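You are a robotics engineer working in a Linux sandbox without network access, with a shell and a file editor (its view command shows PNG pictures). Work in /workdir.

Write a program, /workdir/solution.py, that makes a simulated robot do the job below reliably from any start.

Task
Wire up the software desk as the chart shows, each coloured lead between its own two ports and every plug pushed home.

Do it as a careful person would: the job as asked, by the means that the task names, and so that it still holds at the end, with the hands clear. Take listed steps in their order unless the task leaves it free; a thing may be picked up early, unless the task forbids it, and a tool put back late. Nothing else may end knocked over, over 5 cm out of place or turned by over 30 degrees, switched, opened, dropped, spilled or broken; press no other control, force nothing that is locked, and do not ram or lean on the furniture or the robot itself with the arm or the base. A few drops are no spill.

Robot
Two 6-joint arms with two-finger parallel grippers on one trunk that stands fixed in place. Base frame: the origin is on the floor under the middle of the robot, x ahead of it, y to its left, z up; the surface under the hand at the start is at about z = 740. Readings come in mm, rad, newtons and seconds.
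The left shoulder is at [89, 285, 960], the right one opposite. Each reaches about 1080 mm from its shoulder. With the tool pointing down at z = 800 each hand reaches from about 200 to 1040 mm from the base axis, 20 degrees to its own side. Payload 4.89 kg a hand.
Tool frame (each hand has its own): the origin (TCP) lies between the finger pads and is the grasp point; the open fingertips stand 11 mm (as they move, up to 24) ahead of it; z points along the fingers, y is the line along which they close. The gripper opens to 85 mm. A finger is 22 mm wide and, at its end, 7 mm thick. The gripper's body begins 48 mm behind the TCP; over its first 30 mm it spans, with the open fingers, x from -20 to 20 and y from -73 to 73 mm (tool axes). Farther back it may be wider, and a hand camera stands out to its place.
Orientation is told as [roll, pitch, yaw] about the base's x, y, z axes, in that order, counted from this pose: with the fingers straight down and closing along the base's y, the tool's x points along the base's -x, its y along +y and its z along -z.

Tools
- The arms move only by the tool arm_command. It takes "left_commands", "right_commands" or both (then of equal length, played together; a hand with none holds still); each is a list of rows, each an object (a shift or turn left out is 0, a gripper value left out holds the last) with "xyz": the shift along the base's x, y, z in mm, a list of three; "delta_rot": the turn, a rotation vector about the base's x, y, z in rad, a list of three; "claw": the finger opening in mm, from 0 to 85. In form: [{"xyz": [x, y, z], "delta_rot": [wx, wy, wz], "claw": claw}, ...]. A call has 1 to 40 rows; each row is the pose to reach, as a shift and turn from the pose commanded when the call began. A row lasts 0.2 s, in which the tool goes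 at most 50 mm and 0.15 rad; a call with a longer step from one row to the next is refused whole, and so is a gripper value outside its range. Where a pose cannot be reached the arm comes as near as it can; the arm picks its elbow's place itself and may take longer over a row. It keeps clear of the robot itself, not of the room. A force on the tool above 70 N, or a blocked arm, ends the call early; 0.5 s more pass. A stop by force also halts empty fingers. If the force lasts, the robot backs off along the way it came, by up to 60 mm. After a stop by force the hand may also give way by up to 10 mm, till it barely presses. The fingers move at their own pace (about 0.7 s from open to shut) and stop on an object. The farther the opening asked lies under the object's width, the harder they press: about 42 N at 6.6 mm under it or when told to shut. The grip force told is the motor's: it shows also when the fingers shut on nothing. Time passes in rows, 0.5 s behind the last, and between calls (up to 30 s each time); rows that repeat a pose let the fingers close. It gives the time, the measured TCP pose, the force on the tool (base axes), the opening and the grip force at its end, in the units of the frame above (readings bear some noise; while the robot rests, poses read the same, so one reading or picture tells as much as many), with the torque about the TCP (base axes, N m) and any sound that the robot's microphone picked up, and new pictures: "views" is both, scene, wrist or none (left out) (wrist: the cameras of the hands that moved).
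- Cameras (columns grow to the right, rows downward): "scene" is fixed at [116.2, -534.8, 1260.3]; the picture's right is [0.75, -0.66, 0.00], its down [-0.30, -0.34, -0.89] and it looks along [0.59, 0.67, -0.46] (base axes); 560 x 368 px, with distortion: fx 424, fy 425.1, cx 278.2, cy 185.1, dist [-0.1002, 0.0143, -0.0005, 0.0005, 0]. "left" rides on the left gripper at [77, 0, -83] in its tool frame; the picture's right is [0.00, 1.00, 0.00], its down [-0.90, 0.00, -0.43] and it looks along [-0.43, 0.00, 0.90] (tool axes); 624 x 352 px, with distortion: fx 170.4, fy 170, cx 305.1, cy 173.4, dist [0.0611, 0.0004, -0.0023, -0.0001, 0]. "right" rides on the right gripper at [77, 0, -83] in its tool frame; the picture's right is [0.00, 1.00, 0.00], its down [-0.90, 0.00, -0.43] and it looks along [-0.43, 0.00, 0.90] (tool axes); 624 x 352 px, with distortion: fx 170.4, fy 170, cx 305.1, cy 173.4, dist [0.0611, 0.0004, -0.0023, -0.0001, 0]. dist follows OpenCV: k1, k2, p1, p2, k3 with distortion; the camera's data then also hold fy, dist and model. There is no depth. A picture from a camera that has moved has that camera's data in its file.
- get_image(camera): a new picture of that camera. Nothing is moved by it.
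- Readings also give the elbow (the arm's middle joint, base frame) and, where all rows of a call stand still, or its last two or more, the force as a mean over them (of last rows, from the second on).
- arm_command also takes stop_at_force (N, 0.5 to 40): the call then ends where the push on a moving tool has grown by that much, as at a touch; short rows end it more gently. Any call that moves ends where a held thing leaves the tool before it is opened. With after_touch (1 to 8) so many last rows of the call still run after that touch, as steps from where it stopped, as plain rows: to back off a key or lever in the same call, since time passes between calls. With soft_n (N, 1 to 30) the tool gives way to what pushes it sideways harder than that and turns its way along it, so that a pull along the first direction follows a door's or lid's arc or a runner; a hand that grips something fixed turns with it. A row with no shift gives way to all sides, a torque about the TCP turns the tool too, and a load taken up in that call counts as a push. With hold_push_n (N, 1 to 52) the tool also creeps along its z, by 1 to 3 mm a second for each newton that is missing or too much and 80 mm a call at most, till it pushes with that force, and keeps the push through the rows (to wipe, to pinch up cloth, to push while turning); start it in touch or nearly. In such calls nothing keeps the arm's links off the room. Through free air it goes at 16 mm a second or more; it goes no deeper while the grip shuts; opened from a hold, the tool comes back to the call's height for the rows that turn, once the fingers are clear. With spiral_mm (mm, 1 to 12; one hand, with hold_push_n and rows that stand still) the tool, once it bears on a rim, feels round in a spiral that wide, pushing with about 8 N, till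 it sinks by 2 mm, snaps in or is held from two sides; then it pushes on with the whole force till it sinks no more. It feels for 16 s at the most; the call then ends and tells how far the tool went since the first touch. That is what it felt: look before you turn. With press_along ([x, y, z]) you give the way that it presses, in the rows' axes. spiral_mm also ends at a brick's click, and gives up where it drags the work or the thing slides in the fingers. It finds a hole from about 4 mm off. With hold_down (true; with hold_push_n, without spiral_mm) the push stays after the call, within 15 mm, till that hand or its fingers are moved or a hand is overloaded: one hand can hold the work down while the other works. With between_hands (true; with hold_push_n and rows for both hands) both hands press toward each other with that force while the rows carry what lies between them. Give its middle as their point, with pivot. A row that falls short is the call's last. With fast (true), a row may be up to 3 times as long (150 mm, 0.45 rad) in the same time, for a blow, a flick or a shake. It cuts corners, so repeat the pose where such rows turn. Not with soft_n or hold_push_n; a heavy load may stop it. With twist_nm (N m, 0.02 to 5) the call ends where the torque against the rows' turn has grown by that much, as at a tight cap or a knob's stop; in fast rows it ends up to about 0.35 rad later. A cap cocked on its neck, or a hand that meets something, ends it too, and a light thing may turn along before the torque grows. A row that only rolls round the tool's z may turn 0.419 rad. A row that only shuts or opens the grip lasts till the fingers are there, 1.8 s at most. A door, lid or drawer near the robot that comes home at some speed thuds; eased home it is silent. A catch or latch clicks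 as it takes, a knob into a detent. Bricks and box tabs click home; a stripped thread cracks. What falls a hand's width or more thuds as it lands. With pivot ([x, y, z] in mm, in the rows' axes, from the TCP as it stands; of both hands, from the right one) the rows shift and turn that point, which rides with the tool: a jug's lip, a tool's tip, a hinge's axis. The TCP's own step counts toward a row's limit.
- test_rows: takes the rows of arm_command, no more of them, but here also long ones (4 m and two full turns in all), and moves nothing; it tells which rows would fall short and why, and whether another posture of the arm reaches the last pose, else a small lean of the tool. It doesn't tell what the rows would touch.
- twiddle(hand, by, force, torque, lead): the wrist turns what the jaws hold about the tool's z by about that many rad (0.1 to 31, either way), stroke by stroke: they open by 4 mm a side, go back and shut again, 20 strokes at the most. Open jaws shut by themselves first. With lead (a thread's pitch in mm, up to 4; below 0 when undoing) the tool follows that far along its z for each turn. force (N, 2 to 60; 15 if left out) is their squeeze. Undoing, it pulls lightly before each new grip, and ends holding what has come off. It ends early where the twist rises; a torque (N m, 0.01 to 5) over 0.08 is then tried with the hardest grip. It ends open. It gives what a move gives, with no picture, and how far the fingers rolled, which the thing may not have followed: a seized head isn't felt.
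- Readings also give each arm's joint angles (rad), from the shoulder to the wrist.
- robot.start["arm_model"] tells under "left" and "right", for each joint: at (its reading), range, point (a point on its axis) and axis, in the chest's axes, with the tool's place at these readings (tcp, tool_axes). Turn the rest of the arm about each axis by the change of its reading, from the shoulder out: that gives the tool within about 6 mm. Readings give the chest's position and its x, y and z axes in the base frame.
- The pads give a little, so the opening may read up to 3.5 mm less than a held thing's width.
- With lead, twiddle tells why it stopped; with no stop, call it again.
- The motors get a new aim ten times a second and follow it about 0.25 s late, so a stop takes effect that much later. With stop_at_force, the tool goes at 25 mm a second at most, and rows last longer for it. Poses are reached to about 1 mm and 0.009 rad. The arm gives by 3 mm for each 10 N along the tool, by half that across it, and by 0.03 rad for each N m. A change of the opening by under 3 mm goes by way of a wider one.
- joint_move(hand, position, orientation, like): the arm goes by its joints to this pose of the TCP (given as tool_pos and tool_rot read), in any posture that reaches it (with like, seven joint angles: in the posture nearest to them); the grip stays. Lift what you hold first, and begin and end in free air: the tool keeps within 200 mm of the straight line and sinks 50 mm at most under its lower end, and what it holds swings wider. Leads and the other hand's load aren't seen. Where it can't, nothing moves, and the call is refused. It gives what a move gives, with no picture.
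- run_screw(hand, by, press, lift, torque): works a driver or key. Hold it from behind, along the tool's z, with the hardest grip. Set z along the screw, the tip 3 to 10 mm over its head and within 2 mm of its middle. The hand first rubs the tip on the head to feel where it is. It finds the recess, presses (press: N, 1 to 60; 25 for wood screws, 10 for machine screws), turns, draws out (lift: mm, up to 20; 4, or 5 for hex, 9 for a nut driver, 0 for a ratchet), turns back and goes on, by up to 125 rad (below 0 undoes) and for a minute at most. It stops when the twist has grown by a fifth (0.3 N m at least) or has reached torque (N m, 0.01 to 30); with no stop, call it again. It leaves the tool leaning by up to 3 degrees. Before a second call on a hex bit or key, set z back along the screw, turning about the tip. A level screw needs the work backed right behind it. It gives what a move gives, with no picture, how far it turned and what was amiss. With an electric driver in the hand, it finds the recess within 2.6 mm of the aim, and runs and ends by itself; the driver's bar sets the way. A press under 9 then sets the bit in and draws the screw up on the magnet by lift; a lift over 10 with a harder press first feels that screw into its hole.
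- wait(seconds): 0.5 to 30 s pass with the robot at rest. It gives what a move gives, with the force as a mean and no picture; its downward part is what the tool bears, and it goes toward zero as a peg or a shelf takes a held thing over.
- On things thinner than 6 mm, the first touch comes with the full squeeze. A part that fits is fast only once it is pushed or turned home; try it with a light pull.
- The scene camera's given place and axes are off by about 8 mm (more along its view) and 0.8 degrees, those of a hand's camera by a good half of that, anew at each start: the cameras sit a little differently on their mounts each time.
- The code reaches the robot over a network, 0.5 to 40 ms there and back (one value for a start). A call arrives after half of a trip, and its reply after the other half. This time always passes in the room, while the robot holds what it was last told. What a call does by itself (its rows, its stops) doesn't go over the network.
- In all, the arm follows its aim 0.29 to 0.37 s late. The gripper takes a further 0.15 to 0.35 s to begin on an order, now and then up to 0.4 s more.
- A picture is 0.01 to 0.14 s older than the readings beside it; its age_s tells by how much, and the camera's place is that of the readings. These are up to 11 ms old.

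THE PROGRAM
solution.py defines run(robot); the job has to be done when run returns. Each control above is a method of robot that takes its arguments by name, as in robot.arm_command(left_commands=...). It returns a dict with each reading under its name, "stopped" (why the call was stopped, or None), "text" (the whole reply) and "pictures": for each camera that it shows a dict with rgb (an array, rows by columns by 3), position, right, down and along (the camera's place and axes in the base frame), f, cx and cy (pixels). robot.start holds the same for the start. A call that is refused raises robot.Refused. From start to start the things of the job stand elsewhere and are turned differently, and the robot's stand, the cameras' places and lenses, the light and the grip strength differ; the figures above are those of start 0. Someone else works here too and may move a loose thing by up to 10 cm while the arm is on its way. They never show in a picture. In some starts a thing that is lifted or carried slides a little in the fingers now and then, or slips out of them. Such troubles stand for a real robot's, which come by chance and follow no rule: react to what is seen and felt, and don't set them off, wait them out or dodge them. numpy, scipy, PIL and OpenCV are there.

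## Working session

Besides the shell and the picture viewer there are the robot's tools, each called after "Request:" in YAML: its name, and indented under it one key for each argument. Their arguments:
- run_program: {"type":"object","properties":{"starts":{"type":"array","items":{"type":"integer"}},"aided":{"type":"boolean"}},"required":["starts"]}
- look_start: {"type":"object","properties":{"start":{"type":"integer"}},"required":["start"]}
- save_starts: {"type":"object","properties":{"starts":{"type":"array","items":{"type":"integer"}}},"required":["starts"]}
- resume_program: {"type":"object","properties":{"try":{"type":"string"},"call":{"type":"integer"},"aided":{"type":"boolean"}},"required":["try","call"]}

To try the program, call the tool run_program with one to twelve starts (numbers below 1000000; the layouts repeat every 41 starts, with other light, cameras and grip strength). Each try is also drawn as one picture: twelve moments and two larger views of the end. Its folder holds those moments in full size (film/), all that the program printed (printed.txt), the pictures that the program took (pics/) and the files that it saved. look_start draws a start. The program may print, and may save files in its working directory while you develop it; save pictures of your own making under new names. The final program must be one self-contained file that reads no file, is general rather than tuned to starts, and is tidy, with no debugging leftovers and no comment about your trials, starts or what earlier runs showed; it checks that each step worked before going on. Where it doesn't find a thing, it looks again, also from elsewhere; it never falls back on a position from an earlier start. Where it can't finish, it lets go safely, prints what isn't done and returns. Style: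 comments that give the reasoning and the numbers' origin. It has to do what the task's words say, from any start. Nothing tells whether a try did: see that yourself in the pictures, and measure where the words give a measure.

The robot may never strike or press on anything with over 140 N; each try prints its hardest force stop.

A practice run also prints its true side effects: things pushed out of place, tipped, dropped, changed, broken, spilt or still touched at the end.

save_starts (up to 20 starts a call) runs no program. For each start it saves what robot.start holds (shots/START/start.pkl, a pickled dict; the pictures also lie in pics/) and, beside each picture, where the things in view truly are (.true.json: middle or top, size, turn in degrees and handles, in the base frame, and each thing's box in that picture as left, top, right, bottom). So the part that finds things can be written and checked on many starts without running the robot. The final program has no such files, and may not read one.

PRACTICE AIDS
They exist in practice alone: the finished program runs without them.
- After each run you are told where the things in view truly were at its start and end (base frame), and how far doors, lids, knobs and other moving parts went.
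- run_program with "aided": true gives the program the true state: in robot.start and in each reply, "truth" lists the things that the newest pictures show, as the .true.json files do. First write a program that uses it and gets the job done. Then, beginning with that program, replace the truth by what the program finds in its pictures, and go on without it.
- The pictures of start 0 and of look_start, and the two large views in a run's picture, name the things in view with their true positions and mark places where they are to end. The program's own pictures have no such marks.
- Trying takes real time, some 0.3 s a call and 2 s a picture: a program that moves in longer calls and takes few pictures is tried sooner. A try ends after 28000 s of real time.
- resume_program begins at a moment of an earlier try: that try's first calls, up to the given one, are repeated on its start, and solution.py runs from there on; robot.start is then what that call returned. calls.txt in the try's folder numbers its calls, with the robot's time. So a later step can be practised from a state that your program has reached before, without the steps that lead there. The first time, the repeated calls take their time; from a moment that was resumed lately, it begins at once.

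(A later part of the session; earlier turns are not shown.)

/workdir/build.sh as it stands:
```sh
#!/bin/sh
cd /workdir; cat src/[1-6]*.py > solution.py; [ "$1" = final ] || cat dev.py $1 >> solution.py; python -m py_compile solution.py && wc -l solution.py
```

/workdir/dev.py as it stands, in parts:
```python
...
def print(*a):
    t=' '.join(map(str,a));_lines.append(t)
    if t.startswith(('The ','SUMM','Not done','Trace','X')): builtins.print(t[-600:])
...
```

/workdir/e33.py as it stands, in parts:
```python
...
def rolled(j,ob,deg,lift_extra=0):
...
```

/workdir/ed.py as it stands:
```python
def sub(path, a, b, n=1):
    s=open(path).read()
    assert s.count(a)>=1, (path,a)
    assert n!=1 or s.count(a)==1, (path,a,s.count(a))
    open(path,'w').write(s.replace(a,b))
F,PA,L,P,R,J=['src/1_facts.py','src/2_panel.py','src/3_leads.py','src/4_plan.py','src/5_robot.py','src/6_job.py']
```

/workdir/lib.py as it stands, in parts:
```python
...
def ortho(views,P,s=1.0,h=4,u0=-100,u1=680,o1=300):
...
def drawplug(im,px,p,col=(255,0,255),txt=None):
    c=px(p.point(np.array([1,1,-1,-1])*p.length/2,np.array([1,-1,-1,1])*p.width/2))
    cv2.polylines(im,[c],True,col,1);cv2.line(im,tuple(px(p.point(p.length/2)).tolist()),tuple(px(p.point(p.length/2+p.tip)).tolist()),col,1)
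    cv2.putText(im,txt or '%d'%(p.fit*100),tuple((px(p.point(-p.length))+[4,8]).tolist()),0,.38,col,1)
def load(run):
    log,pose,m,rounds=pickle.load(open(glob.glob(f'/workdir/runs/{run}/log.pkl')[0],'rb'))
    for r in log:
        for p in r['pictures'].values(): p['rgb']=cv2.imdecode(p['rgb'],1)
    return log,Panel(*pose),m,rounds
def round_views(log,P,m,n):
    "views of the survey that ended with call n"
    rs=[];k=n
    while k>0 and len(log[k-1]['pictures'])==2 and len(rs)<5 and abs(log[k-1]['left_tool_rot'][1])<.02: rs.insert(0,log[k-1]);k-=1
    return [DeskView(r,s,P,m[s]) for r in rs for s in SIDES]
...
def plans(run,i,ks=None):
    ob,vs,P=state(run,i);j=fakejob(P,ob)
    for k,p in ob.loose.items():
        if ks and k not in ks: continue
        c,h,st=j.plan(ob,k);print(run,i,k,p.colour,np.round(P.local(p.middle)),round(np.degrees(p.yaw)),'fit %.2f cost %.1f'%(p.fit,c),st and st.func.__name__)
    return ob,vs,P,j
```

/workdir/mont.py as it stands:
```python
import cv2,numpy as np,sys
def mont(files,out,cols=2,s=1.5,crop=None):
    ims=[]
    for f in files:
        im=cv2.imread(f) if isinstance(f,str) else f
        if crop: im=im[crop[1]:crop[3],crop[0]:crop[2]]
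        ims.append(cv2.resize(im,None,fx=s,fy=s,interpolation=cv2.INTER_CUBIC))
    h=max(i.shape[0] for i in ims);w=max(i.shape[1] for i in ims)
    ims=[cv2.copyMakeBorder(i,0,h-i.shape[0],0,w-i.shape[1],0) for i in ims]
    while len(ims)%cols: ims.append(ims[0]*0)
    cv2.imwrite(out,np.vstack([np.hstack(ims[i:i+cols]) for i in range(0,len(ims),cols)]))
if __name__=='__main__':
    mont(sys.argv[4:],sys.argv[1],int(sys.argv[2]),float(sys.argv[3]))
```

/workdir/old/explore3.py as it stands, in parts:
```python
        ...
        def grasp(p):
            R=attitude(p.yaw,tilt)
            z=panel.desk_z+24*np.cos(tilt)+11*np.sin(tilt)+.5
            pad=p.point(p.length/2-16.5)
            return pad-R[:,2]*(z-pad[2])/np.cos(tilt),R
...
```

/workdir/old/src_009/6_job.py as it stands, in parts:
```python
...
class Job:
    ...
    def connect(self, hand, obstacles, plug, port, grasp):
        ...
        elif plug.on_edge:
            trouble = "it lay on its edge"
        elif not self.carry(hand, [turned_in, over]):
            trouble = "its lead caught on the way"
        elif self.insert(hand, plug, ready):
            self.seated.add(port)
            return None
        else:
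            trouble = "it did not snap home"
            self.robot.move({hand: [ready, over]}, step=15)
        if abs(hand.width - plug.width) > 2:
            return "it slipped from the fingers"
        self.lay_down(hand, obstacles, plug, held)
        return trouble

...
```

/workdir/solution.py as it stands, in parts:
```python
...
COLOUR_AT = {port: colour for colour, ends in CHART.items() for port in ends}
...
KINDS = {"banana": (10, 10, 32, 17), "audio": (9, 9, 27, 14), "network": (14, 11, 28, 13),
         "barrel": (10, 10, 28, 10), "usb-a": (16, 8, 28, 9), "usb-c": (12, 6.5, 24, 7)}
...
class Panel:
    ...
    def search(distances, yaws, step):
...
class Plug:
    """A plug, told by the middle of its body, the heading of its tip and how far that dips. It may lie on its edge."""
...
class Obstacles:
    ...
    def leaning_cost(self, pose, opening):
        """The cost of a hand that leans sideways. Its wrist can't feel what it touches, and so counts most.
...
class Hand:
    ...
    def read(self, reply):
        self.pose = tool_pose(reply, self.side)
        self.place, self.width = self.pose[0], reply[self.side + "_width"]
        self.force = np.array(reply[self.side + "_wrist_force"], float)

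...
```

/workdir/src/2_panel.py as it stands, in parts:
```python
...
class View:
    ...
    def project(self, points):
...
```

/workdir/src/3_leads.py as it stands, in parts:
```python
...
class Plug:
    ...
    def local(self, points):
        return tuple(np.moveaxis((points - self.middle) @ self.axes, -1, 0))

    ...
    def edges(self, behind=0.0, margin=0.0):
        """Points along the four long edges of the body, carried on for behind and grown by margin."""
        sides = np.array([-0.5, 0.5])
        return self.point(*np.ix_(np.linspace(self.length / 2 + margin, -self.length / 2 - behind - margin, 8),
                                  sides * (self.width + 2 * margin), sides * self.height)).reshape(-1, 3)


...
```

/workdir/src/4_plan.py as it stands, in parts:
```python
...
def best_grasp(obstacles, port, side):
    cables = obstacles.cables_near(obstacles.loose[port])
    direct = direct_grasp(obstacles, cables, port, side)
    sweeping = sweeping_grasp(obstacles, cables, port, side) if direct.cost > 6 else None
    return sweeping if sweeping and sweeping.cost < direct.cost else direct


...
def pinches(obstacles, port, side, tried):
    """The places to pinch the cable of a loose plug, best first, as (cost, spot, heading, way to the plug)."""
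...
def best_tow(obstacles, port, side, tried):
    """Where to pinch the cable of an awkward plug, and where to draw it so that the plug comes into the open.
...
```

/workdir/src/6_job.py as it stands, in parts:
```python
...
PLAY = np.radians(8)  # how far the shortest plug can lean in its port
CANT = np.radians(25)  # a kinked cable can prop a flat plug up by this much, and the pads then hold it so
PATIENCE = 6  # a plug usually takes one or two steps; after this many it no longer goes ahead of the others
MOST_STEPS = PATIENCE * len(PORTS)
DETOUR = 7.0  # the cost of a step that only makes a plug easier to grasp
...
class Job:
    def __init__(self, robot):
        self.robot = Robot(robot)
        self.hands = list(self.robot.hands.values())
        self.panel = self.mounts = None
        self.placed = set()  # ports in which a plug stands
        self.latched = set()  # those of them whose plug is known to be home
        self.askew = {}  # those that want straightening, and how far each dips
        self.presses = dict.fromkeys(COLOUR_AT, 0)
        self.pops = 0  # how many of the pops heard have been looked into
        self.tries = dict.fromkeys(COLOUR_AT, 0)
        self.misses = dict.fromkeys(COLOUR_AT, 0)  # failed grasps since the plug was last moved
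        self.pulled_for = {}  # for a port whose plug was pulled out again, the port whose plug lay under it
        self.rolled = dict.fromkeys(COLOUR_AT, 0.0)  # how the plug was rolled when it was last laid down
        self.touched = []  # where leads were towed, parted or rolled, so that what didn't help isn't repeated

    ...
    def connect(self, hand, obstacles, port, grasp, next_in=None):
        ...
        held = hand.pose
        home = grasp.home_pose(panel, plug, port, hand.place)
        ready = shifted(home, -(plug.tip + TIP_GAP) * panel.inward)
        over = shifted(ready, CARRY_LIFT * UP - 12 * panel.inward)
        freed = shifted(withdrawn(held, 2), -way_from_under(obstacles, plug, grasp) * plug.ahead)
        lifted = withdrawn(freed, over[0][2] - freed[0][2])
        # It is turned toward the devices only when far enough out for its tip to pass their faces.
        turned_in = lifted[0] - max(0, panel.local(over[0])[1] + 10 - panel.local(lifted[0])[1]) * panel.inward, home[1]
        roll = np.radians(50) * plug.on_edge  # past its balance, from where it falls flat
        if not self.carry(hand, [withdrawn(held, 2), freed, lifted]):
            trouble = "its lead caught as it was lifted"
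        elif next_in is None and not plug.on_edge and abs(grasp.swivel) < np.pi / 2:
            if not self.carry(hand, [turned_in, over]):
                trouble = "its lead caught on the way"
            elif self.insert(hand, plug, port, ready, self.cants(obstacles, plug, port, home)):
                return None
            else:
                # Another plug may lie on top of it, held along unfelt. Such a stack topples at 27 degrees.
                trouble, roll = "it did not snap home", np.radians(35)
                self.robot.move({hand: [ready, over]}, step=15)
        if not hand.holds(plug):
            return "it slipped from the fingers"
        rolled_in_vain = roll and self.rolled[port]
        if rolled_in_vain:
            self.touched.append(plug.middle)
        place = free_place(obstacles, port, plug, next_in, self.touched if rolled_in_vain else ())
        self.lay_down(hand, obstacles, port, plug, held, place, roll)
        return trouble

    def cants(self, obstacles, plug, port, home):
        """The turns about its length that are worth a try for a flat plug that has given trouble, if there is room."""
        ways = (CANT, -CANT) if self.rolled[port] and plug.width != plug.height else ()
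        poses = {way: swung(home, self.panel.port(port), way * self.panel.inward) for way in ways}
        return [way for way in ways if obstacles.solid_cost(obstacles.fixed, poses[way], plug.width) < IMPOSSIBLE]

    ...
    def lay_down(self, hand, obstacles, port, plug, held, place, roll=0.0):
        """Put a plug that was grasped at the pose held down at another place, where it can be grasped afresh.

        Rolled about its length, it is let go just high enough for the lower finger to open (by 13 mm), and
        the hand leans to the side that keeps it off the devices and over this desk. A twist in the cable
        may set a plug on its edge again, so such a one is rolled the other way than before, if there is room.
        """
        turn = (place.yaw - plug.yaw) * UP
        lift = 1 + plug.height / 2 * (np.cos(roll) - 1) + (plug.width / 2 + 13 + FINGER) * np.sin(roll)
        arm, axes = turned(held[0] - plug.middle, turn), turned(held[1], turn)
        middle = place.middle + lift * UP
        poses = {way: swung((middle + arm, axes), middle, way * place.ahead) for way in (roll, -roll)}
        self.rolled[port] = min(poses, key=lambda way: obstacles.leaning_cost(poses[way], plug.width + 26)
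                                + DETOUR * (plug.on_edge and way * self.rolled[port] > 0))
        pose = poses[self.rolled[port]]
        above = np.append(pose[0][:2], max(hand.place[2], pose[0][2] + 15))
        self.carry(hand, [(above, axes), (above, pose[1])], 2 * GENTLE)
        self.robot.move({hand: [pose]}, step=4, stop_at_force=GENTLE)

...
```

```bash
cd /workdir && cp old/solution_027.py solution.py; grep -v -E 'since the first|X offer|^  File|^    [a-z]+ =|raise' runs/042_start205/dev.txt | sed 's/the force on the tool changed.*//' | tail -42 | cut -c1-160; echo; grep -E 'connect 9|lay #[0-9]+ 9 |TOW|PART|UNPL' -A1 runs/042_start208/dev.txt | grep -E 'connect|take|lay|TOW|PART|UNPL' | cut -c1-120
cat > z5.py <<'E'
exec(open('lib.py').read())
log,P,m,rounds=load(sys.argv[1]); o=[]
for i in eval(sys.argv[2]):
    rd=rounds[i]
    im,px=ortho(round_views(log,P,m,rd[0]),P,1.2,4,330,720,300)
    for kk,a in rd[2].items(): drawplug(im,px,Plug(*a),txt=str(kk))
    cv2.putText(im,'r%d'%i,(3,360),0,.5,(0,0,255),1); o.append(im)
cv2.imwrite('v/a.png',np.vstack([np.hstack(o[i:i+4]) for i in range(0,len(o),4)]))
E
python z5.py 042_start205 '[12,13,14,15,17,18,19,20]'
```

```text
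#233 r13 t=696 seated [0, 1, 2, 3, 4, 5, 6, 7, 9, 10] loose 8:0.83 11:0.92
    take #238 True off [-0.1 -0.2  0.6] w 2.5 F [0.2, -0.1, -0.6]
     #239 stopped in row 7 (right hand): 
  TOW 11 (479,108,24) (417,193,31) None
     #241 stopped in row 4 (right hand): 
#246 r14 t=732 seated [0, 1, 2, 3, 4, 5, 6, 7, 9, 10] loose 8:0.84 11:0.93
  connect 11 white right (424,63,4) yaw 34 | gap 0.5 sweep None back 16.5 tilt 10 sw 0 open 26 cost 1.7
    take #252 True off [1.  1.2 0.2] w 16.0 F [0.4, 0.9, 0.0]
  lay #257 11 (422,61,4) yaw 34 -> (509,111,4) yaw 34 roll -35
The white plug for hub 2: it did not snap home.
#262 r15 t=783 seated [0, 1, 2, 3, 4, 5, 6, 7, 9, 10] loose 8:0.82 11:0.57
  connect 8 blue right (365,94,6) yaw -40 | gap 0.5 sweep None back 28.5 tilt 21 sw 0 open 24 cost 5.0
    take #267 True off [0.3 0.1 1.5] w 14.0 F [-0.6, 1.0, 0.2]
  lay #272 8 (365,94,6) yaw -40 -> (415,94,6) yaw -40 roll -35
The blue plug for flasher SERVICE: it did not snap home.
#277 r16 t=832 seated [0, 1, 2, 3, 4, 5, 6, 7, 9, 10] loose 8:0.93 11:0.60
  connect 8 blue right (419,90,6) yaw -44 DIP1| gap 0.5 sweep None back 16.5 tilt 15 sw 0 open 24 cost 1.1
    take #282 True off [0.6 0.4 0.6] w 14.1 F [-0.4, 0.7, -0.3]
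  lay #287 8 (419,90,6) yaw -44 -> (332,140,6) yaw -49 roll 35
The blue plug for flasher SERVICE: it did not snap home.
#292 r17 t=880 seated [0, 1, 2, 3, 4, 5, 6, 7, 9, 10] loose 8:0.93 11:0.60
  connect 8 blue right (345,128,6) yaw -41 | gap 0.5 sweep None back 16.5 tilt 15 sw 0 open 24 cost 1.0
    take #298 True off [ 0.2 -0.9  0.4] w 13.8 F [-0.8, 0.2, -0.8]
    insert #322 True past home [ 1.5 -0.2 -0.5] w 13.8
#327 r18 t=1007 seated [0, 1, 2, 3, 4, 5, 6, 7, 8, 9, 10] loose 11:0.59
  connect 11 white right (508,79,10) yaw 14 DIP20| gap 0.5 sweep [ 9. 15.] back 19.5 tilt 5 sw 0 open 26 cost 7.9
     #334 stopped in row 8 (right hand): 
     #336 stopped in row 3 (right hand): 
     #337 stopped in row 3 (right hand): the held thing left the tool
    take #337 True off [ 0.6 -0.8  7. ] w 0.0 F [0.0, -1.6, 0.1]
The white plug for hub 2: the fingers closed on 0.0 mm.
#342 r19 t=1042 seated [0, 1, 2, 3, 4, 5, 6, 7, 8, 9, 10] loose 11:0.67
  connect 11 white right (510,77,9) yaw 14 DIP19| gap 0.5 sweep [ 6. 10.] back 25.5 tilt 5 sw 0 open 26 cost 10.7
     #349 stopped in row 9 (right hand): 
    take #352 True off [ 0.6 -0.9  2.1] w 14.9 F [2.9, -2.1, 7.2]
  lay #357 11 (510,77,9) yaw 14 -> (553,102,9) yaw -30 roll -35
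The white plug for hub 2: it did not snap home.
#362 r20 t=1093 seated [0, 1, 2, 3, 4, 5, 6, 7, 8, 9, 10] loose 11:0.71
#365 r21 t=1101 seated [0, 1, 2, 3, 4, 5, 6, 7, 8, 9, 10] loose 11:0.71
#368 r22 t=1109 seated [0, 1, 2, 3, 4, 5, 6, 7, 8, 9, 10] loose 11:0.70
Not done: white to hub 2.
SUMMARY seated 11 tries {8: 4, 10: 3, 11: 4} tows 4 pops 0 clock 1114 real 1481 cpu 79

  TOW 9 (383,157,24) (445,207,31) None
  connect 9 white right (383,172,3) yaw 65 | gap 0.5 sweep None back 16.5 tilt 10 sw 0 open 22 cost 1.9
    take #318 True off [-0.3 -0.   0.3] w 12.1 F [0.5, -0.8, 0.0]
  lay #323 9 (381,171,3) yaw 65 -> (406,171,3) yaw 65 roll -35
  connect 9 white right (401,169,3) yaw 57 | gap 0.5 sweep None back 16.5 tilt 10 sw 0 open 22 cost 1.9
  lay #338 9 (399,168,3) yaw 57 -> (411,189,3) yaw 79 roll -35
  connect 9 white right (406,185,5) yaw 65 | gap 0.5 sweep None back 16.5 tilt 15 sw 0 open 22 cost 1.9
    take #348 True off [-0.5  0.   0.2] w 12.0 F [0.0, -0.1, -0.7]
  lay #380 9 (406,185,3) yaw 65 -> (428,197,3) yaw 85 roll -35
  connect 9 white right (384,204,6) yaw 151 EDGE| gap 0.5 sweep None back 16.5 tilt 0 sw 180 open 22 cost 0.9
    take #393 True off [-0.4 -0.1  1.5] w 10.9 F [0.7, 0.3, -0.1]
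  connect 9 white right (364,196,8) yaw 115 EDGEDIP-8| gap 4.4 sweep None back 16.5 tilt 5 sw 0 open 22 cost 3.8
    take #406 True off [ 0.9 -1.3 -1. ] w 7.0 F [-1.3, -1.2, -0.7]
  lay #409 9 (364,196,8) yaw 115 -> (386,209,8) yaw 115 roll -50
  connect 9 white right (359,194,7) yaw 113 EDGEDIP-6| gap 4.4 sweep None back 16.5 tilt 5 sw 0 open 22 cost 5.1
The white plug for flasher POWER: it no longer lay where it was seen.
  TOW 9 (419,158,24) (471,219,31) None
  connect 9 white right (391,213,5) yaw 98 DIP-6| gap 0.5 sweep None back 19.5 tilt 10 sw 0 open 22 cost 2.2
    take #438 True off [ 0.  -0.2  0.5] w 12.0 F [0.5, -0.1, -0.6]
```

View /workdir/v/a.png

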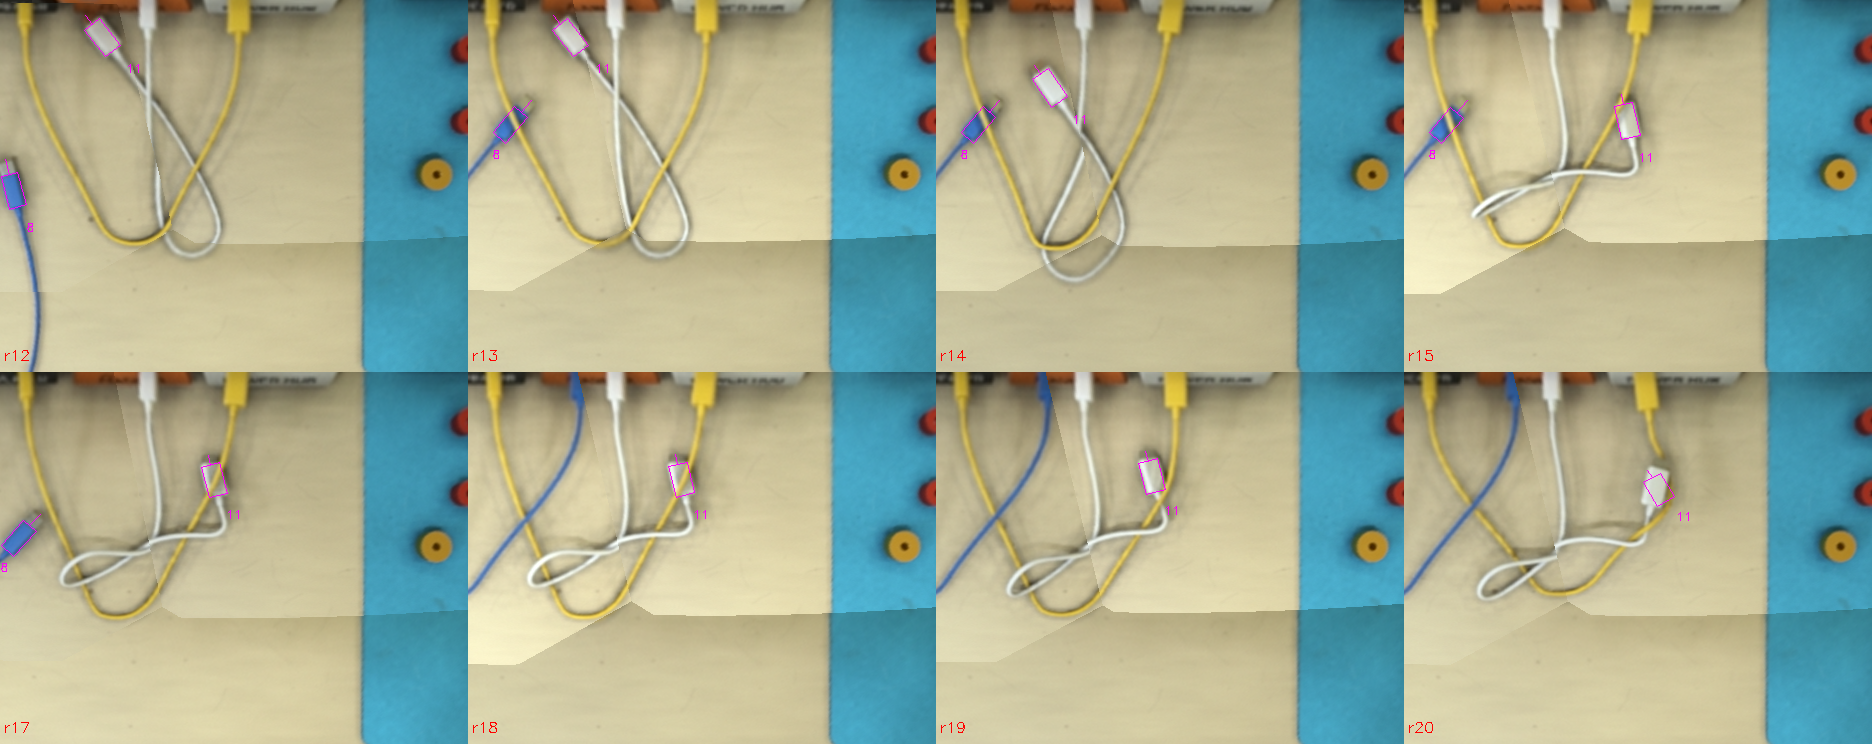

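```bash
cd /workdir && cat > t25.py <<'E'
exec(open('lib.py').read())
log,P,m,rounds=load('042_start205')
for i in (20,21,22):
    a=rounds[i][2][11]; print(np.round(P.local(a[2])),np.degrees([a[3],a[5]]).round(),a[4])
ob,vs,P,j=plans('042_start205',20)
g=best_grasp(ob,11,'right'); print(vars(g)); print(best_tow(ob,11,'right',[])[0],[ (round(p[0],1),np.round(P.local(p[1]))) for p in pinches(ob,11,'right',[])])
p=ob.loose[11]; tiles=[]
for v in vs[1::2]:
    c=v.project(p.middle[None])[0]; x,y=np.int32(c)
    im=cv2.resize(np.ascontiguousarray(v.rgb[:,:,::-1]),None,fx=5,fy=5,interpolation=cv2.INTER_CUBIC)
    for q in v.project(p.edges()): cv2.circle(im,tuple(np.int32(q*5+2).tolist()),1,(255,0,255),-1)
    tiles.append(im[(y-50)*5:(y+50)*5,(x-50)*5:(x+50)*5])
cv2.imwrite('v/a.png',np.hstack(tiles))
E
python t25.py; sed -n 235,262p src/3_leads.py; sed -n 343,369p src/3_leads.py
```

```text
[542.  88.  24.] [ 30. -36.] False
[542.  87.  24.] [ 29. -36.] False
[542.  88.  24.] [ 31. -37.] False
042_start205 20 11 white [542.  88.  24.] 30 fit 0.71 cost 100.0 None
{'back': 16.5, 'tilt': 0.0, 'gap': 0.5, 'swivel': 0.0, 'opening': 26, 'sweep': None, 'cost': 100.0}
100.0 []
            plug.fit -= 0.2 * foreign[peak]
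        candidates += fits
    return candidates


def one_lead(a, b):
    """Whether two plugs can be the ends of one lead: not in the same place, nor farther apart than it is long."""
    along, across, up = a.local(b.middle)
    same = abs(along) < a.length / 2 and abs(across) < (a.width + b.width) / 2 - 2.5 and abs(up) < 15
    return not same and np.hypot(along, across) < LEAD


def crossed(left, right):
    """Whether the left plug's cable comes from the right of the other's, seen along the way the plugs point."""
    return (left.point(-40) - right.point(-40)) @ (left.left + right.left) < 0


def likeliest_ends(panel, colour, ports, candidates):
    """The candidates that best serve as the plugs for these open ports of one lead, as {port: plug}."""
    seated = [seated_plug(panel, port) for port in CHART[colour] if port not in ports]
    best, best_fit = {}, 0.0
    for choice in permutations(candidates + [None] * len(ports), len(ports)):
        found = {port: plug for port, plug in zip(ports, choice) if plug}
        plugs = list(found.values())
        if any(plug.kind != CHART[colour][port] for port, plug in found.items()):
            continue
        if len(plugs + seated) == 2 and not one_lead(*plugs, *seated):
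            continue
def mend_cables(cables, plugs):
    """Follow the leads from their plugs, to fill their gaps and to tell them from shadows and glints."""
    mended = {}
    for colour, points in cables.items():
        ends = [plug for plug in plugs if plug.colour == colour]
        trails = [[place for place, _ in follow_cable(end, points)] for end in ends]
        course = np.concatenate([np.zeros((0, 3))] + [np.linspace(a, b, int(np.linalg.norm(b - a)))
                                                      for trail in trails for a, b in zip(trail, trail[1:])])
        if colour in ("black", "white"):  # off its course, what runs along another lead is that one's shadow or gloss
            others = np.concatenate([theirs for name, theirs in cables.items() if name != colour])
            own = np.concatenate([course] + [end.edges() for end in ends])
            points = points[(distance_to(points, own) < 7) | (distance_to(points, others) > 9)]
        gaps = course[distance_to(course, points) > 4]
        mended[colour] = np.concatenate([points, gaps[np.unique(gaps // 1.5, axis=0, return_index=True)[1]]])
    return mended


def hidden_plug(port, other_end, cables):
    """A stand-in for a plug that can't be seen: where its cable, followed from the other end, goes out of sight."""
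    colour = COLOUR_AT[port]
    trail = follow_cable(other_end, cables[colour])
    if len(trail) < 15:
        return None
    place, yaw = trail[-1]
    return Plug(colour, CHART[colour][port], place - 25 * heading(yaw), yaw + np.pi)
```

View /workdir/v/a.png

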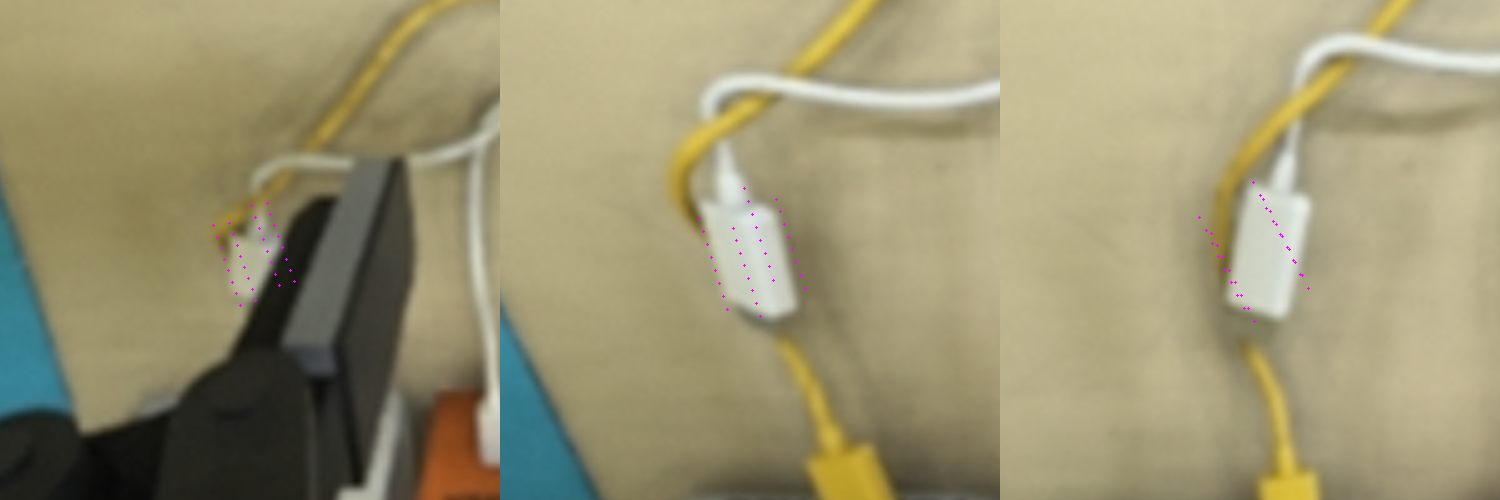

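```bash
cd /workdir && python - <<'E'
exec(open('ed.py').read())
sub(J,'''        self.rolled = dict.fromkeys(COLOUR_AT, 0.0)  # how the plug was rolled when it was last laid down
''','')
sub(J,'''        self.pulled_for = {} ''','''        self.balks = dict.fromkeys(COLOUR_AT, 0)  # how often the plug stood on its edge or would not go in
        self.pulled_for = {} ''')
sub(J,'''CANT = np.radians(25)  # a kinked cable can prop a flat plug up by this much, and the pads then hold it so
''','''CANT = np.radians(22)  # a kinked cable can prop a flat plug up by 10 to 35 degrees, and the pads then hold it so
''')
sub(J,'''        roll = np.radians(50) * plug.on_edge  # past its balance, from where it falls flat
''','''        roll = np.radians(50) * plug.on_edge  # past its balance, from where it falls flat
        self.balks[port] += plug.on_edge
''')
sub(J,'''                # Another plug may lie on top of it, held along unfelt. Such a stack topples at 27 degrees.
                trouble, roll = "it did not snap home", np.radians(35)
''','''                trouble = "it did not snap home"
                self.balks[port] += 1
                # Another plug may lie on top of it, held along unfelt. Such a stack topples at 27 degrees.
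                # A flat plug may come to rest canted from that, so it first gets a plain new grasp.
                roll = np.radians(35) * (plug.width == plug.height or self.balks[port] > 1)
''')
sub(J,'''        rolled_in_vain = roll and self.rolled[port]
''','''        rolled_in_vain = roll and self.balks[port] > 2
''')
sub(J,'''if self.rolled[port] and plug.width != plug.height else ()''','''if self.balks[port] and plug.width != plug.height else ()''')
sub(J,'''        self.rolled[port] = min(poses, key=lambda way: obstacles.leaning_cost(poses[way], plug.width + 26)
                                + DETOUR * (plug.on_edge and way * self.rolled[port] > 0))
        pose = poses[self.rolled[port]]
''','''        due = roll * (-1) ** self.balks[port] if self.balks[port] > 1 else None
        pose = poses[min(poses, key=lambda way: obstacles.leaning_cost(poses[way], plug.width + 26) + DETOUR * (way != due))]
''')
sub(J,'''A twist in the cable
        may set a plug on its edge again, so such a one is rolled the other way than before, if there is room.
''','''A twist in the cable
        may set a plug up again, so for one that keeps balking the two sides take turns, where there is room.
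''')
sub(J,'''        pose = poses[min(poses, key=lambda way: obstacles.leaning_cost(poses[way], plug.width + 26) + DETOUR * (way != due))]
''','''        costs = {way: obstacles.leaning_cost(pose, plug.width + 26) + DETOUR * (way != due) for way, pose in poses.items()}
        pose = poses[min(costs, key=costs.get)]
''')
E
./build.sh final; awk 'length>124{print FILENAME": "FNR": "length}' solution.py; python -m pyflakes solution.py 2>&1 | head; grep -n 'self.rolled' solution.py; sed -n '/    def pick/,/    def tow/p' src/6_job.py
```

```text
1700 solution.py
python3.13: No module named pyflakes
    def pick(self, hand, port, plug, grasp):
        """Grasp a loose plug. Returns it as last seen, and what went wrong or None."""
        panel = self.panel
        view = self.approach(hand, grasp.pose(panel, plug), grasp.opening)
        if view is None:
            return plug, "the hand did not get over it"
        seen = resting(panel, refit([view], plug))
        moved = np.linalg.norm((seen.middle - plug.middle)[:2]) > 5
        # The hand's own shadow can hide a plug, so one that is found there a second time is trusted.
        if (seen.fit < 0.25 or moved and seen.fit > SURE_FIT) and not self.misses[port]:
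            return plug, "it no longer lay where it was seen"
        plug = seen if seen.fit > plug.fit - 0.05 and not moved else plug
        pose = grasp.pose(panel, plug)
        in_place = self.come_down(hand, pose) if grasp.sweep is None else self.sweep(hand, plug, grasp)
        if not (in_place and self.take(hand, pose, plug.width, top_of(panel, plug) - grasp.gap - 2)):
            return plug, "something was in the fingers' way"
        # The pads read a plug's width to 0.4 mm, and a cable caught beside it adds 2 mm or more. Where no
        # cable is near, a body may read up to its diagonal, as its lead's twist can roll it.
        broad, thin = KINDS[plug.kind][:2]
        flat = broad - 1.2 < hand.width < (np.hypot(broad, thin) + 0.1 if grasp.cost < 5 else broad + 1.2)
        if not flat and abs(hand.width - thin) >= 1.2:
            return plug, f"the fingers closed on {hand.width} mm"
        if flat == plug.on_edge and broad != thin:  # the pictures were wrong about the side it lies on
            middle = plug.middle + (plug.width - plug.height) / 2 * UP
            plug = Plug(plug.colour, plug.kind, middle, plug.yaw, not flat, plug.dip)
        return plug, None

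    def connect(self, hand, obstacles, port, grasp, next_in=None):
        """Take a loose plug and push it home in its port. Returns what went wrong, or None.

        It is laid down in the open instead if it can't go in as it is held, or is to make room at the port next_in.
        """
        panel = self.panel
        plug, trouble = self.pick(hand, port, obstacles.loose[port], grasp)
        self.misses[port] = self.misses[port] + 1 if trouble else 0
        if trouble:
            return trouble
        held = hand.pose
        home = grasp.home_pose(panel, plug, port, hand.place)
        ready = shifted(home, -(plug.tip + TIP_GAP) * panel.inward)
        over = shifted(ready, CARRY_LIFT * UP - 12 * panel.inward)
        freed = shifted(withdrawn(held, 2), -way_from_under(obstacles, plug, grasp) * plug.ahead)
        lifted = withdrawn(freed, over[0][2] - freed[0][2])
        # It is turned toward the devices only when far enough out for its tip to pass their faces.
        turned_in = lifted[0] - max(0, panel.local(over[0])[1] + 10 - panel.local(lifted[0])[1]) * panel.inward, home[1]
        roll = np.radians(50) * plug.on_edge  # past its balance, from where it falls flat
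        self.balks[port] += plug.on_edge
        if not self.carry(hand, [withdrawn(held, 2), freed, lifted]):
            trouble = "its lead caught as it was lifted"
        elif next_in is None and not plug.on_edge and abs(grasp.swivel) < np.pi / 2:
            if not self.carry(hand, [turned_in, over]):
                trouble = "its lead caught on the way"
            elif self.insert(hand, plug, port, ready, self.cants(obstacles, plug, port, home)):
                return None
            else:
                trouble = "it did not snap home"
                self.balks[port] += 1
                # Another plug may lie on top of it, held along unfelt. Such a stack topples at 27 degrees.
                # A flat plug may come to rest canted from that, so it first gets a plain new grasp.
                roll = np.radians(35) * (plug.width == plug.height or self.balks[port] > 1)
                self.robot.move({hand: [ready, over]}, step=15)
        if not hand.holds(plug):
            return "it slipped from the fingers"
        rolled_in_vain = roll and self.balks[port] > 2
        if rolled_in_vain:
            self.touched.append(plug.middle)
        place = free_place(obstacles, port, plug, next_in, self.touched if rolled_in_vain else ())
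        self.lay_down(hand, obstacles, port, plug, held, place, roll)
        return trouble

    def cants(self, obstacles, plug, port, home):
        """The turns about its length that are worth a try for a flat plug that has given trouble, if there is room."""
        ways = (CANT, -CANT) if self.balks[port] and plug.width != plug.height else ()
        poses = {way: swung(home, self.panel.port(port), way * self.panel.inward) for way in ways}
        return [way for way in ways if obstacles.solid_cost(obstacles.fixed, poses[way], plug.width) < IMPOSSIBLE]

    def insert(self, hand, plug, port, ready, cants=()):
        """Push the held plug home from the pose ready, if need be turned by the cants. True if it snapped.

        The push tips the hand forward by 3 or 4 degrees, and a plug that points down by 5 jams, so it
        sets out with its nose up. The last try, with a wider spiral, allows for a slide in the fingers.
        """
        robot, inward = self.robot, self.panel.inward
        tip = self.panel.port(port) - TIP_GAP * inward
        for spiral, nose_up, cant in [(4, 3, cant) for cant in (0, *cants)] + [(9, 8, 0)]:
            start = swung(swung(ready, tip, cant * inward), tip, np.radians(nose_up) * self.panel.along)
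            if not self.carry(hand, [shifted(start, -6 * inward), start]):
                return False
            self.placed.add(port)  # even if it slips from the fingers it may stay there, which the next look will tell
            robot.settle(hand, start, inward, 0.5)
            if robot.push(hand, inward, spiral):
                self.latched.add(port)
                return True
            if not hand.holds(plug):
                return False
            robot.move({hand: [shifted(hand.pose, ((start[0] - hand.place) @ inward) * inward)]}, step=5)
        return False

    def lay_down(self, hand, obstacles, port, plug, held, place, roll=0.0):
        """Put a plug that was grasped at the pose held down at another place, where it can be grasped afresh.

        Rolled about its length, it is let go just high enough for the lower finger to open (by 13 mm), and
        the hand leans to the side that keeps it off the devices and over this desk. A twist in the cable
        may set a plug up again, so for one that keeps balking the two sides take turns, where there is room.
        """
        turn = (place.yaw - plug.yaw) * UP
        lift = 1 + plug.height / 2 * (np.cos(roll) - 1) + (plug.width / 2 + 13 + FINGER) * np.sin(roll)
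        arm, axes = turned(held[0] - plug.middle, turn), turned(held[1], turn)
        middle = place.middle + lift * UP
        poses = {way: swung((middle + arm, axes), middle, way * place.ahead) for way in (roll, -roll)}
        due = roll * (-1) ** self.balks[port] if self.balks[port] > 1 else None
        costs = {way: obstacles.leaning_cost(pose, plug.width + 26) + DETOUR * (way != due) for way, pose in poses.items()}
        pose = poses[min(costs, key=costs.get)]
        above = np.append(pose[0][:2], max(hand.place[2], pose[0][2] + 15))
        self.carry(hand, [(above, axes), (above, pose[1])], 2 * GENTLE)
        self.robot.move({hand: [pose]}, step=4, stop_at_force=GENTLE)

    def tow(self, hand, port, pinch, goal):
```

```bash
cd /workdir && python - <<'E'
exec(open('ed.py').read())
sub(J,'''# a kinked cable can prop a flat plug up by 10 to 35 degrees, and the pads then hold it so''','''# a kinked cable can prop a flat plug up by about this much; 14 degrees bar it from its slot''')
E
./build.sh final; cp solution.py old/solution_043.py; cp -r src old/src_043; md5sum solution.py
python - <<'E'
import glob,re
for f in sorted(glob.glob('/workdir/runs/0[0-4]*/dev.txt')):
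    if '041_' in f: continue
    c=None
    for l in open(f):
        a=re.match(r'  (connect|ASIDE for \d+:) (\d+) .*cost ([\d.]+)',l)
        if a: c=(int(a[2]),float(a[3]))
        a=re.search(r'closed on ([\d.]+) mm',l)
        if a and c and c[0] in (4,8,9,10,11) and float(a[1])>{4:15,8:15,9:13,10:17,11:17}[c[0]]: print(f.split('/')[3],c,a[1])
E
```

```text
1700 solution.py
598f14d844e2d974c47be44e57037f6e  solution.py
009_start12 (9, 5.0) 16.2
019_start53 (4, 1.7) 17.4
019_start53 (4, 1.7) 17.2
019_start53 (4, 1.7) 17.2
019_start53 (4, 1.7) 17.2
```

```bash
cd /workdir && grep -E -A3 'connect 4 |TOW 4' runs/019_start53/dev.txt | grep -E 'connect|take|TOW|insert' | cut -c1-130; ls runs/019_start53
```

```text
  connect 4 blue left (323,96,6) yaw -35 | gap 0.5 sweep None back 16.5 tilt 21 sw 0 open 24 cost 1.0
    take #72 True off [-0.3  0.1 -0.5] w 14.4 F [0.4, -0.4, 0.5]
    insert #79 True past home [ 0.2 -0.9  0.1] w 14.4
  connect 4 blue left (164,119,7) yaw 41 DIP5| gap 0.5 sweep None back 16.5 tilt 5 sw 0 open 24 cost 1.7
    take #249 True off [-0.1  0.1  0.5] w 17.4 F [-0.3, -0.2, 0.5]
  connect 4 blue left (167,122,6) yaw 48 DIP1| gap 0.5 sweep None back 16.5 tilt 5 sw 0 open 24 cost 1.9
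    take #280 True off [ 1.3 -0.3  2.6] w 14.0 F [2.0, 0.9, 6.1]
  connect 4 blue left (179,106,7) yaw 41 DIP5| gap 0.5 sweep None back 16.5 tilt 5 sw 0 open 24 cost 1.7
    take #331 True off [ 0.   0.  -0.3] w 17.2 F [1.3, 0.3, -0.2]
  connect 4 blue left (178,108,6) yaw 40 DIP2| gap 0.5 sweep None back 16.5 tilt 10 sw 0 open 24 cost 1.7
    take #343 True off [-0.1 -0.3  0.3] w 17.2 F [-0.7, -0.4, 0.8]
  connect 4 blue left (177,109,6) yaw 40 DIP1| gap 0.5 sweep None back 16.5 tilt 10 sw 0 open 24 cost 1.7
    take #355 True off [ 0.3  0.1 -0.1] w 17.2 F [-0.3, 0.2, 0.6]
  TOW 4 (299,193,24) (404,202,31) None
  connect 4 blue left (269,143,8) yaw 58 | gap 0.5 sweep None back 16.5 tilt 5 sw 0 open 24 cost 4.1
    take #382 True off [ 0.3 -0.2  3.3] w 14.3 F [-1.1, -0.5, 8.0]
  connect 4 blue left (178,105,6) yaw 35 DIP1| gap 0.5 sweep None back 16.5 tilt 10 sw 0 open 24 cost 1.5
    take #414 True off [ 0.4 -0.2  0.7] w 13.9 F [-0.1, 0.5, 1.6]
    insert #418 True past home [ 1.1 -0.7 -0.2] w 13.9
  connect 4 blue left (193,118,7) yaw 28 DIP6| gap 0.5 sweep None back 19.5 tilt 0 sw 0 open 24 cost 1.4
    take #463 True off [ 0.2 -0.1  0.2] w 14.1 F [0.3, -1.3, -0.1]
    insert #467 True past home [ 0.  -0.5 -0.2] w 14.1
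  connect 4 blue left (180,99,8) yaw 26 DIP10| gap 0.5 sweep None back 19.5 tilt 0 sw 0 open 24 cost 1.6
    take #495 True off [ 0.  -0.4  0.7] w 14.3 F [-0.6, 1.1, -0.6]
    insert #499 True past home [ 1.2 -1.3 -0.6] w 14.3
  connect 4 blue left (180,97,6) yaw 30 DIP1| gap 0.5 sweep None back 16.5 tilt 21 sw 0 open 24 cost 1.1
    take #528 True off [ 0.1 -0.7  0.2] w 14.1 F [-0.5, 0.6, 1.0]
    insert #532 True past home [ 1.7 -1.   0.3] w 14.1
calls.txt
dev.txt
film.png
printed.txt
solution.py
```

```bash
cd /workdir && python - <<'E'
exec(open('ed.py').read())
sub(J,'''        # cable is near, a body may read up to its diagonal, as its lead's twist can roll it.
        broad, thin = KINDS[plug.kind][:2]
        flat = broad - 1.2 < hand.width < (np.hypot(broad, thin) + 0.1 if grasp.cost < 5 else broad + 1.2)
''','''        # cable is near, more is allowed for a body that its lead's twist has rolled: a square one's diagonal.
        broad, thin = KINDS[plug.kind][:2]
        rolled = 0.42 * broad if broad == thin else 1.9
        flat = -1.2 < hand.width - broad < (rolled if grasp.cost < 5 else 1.2)
''')
E
./build.sh final; cp solution.py old/solution_043.py; rm -r old/src_043; cp -r src old/src_043; md5sum solution.py
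```

```text
1701 solution.py
2a4be7890fcd2057e67b047b30d1cb82  solution.py
```

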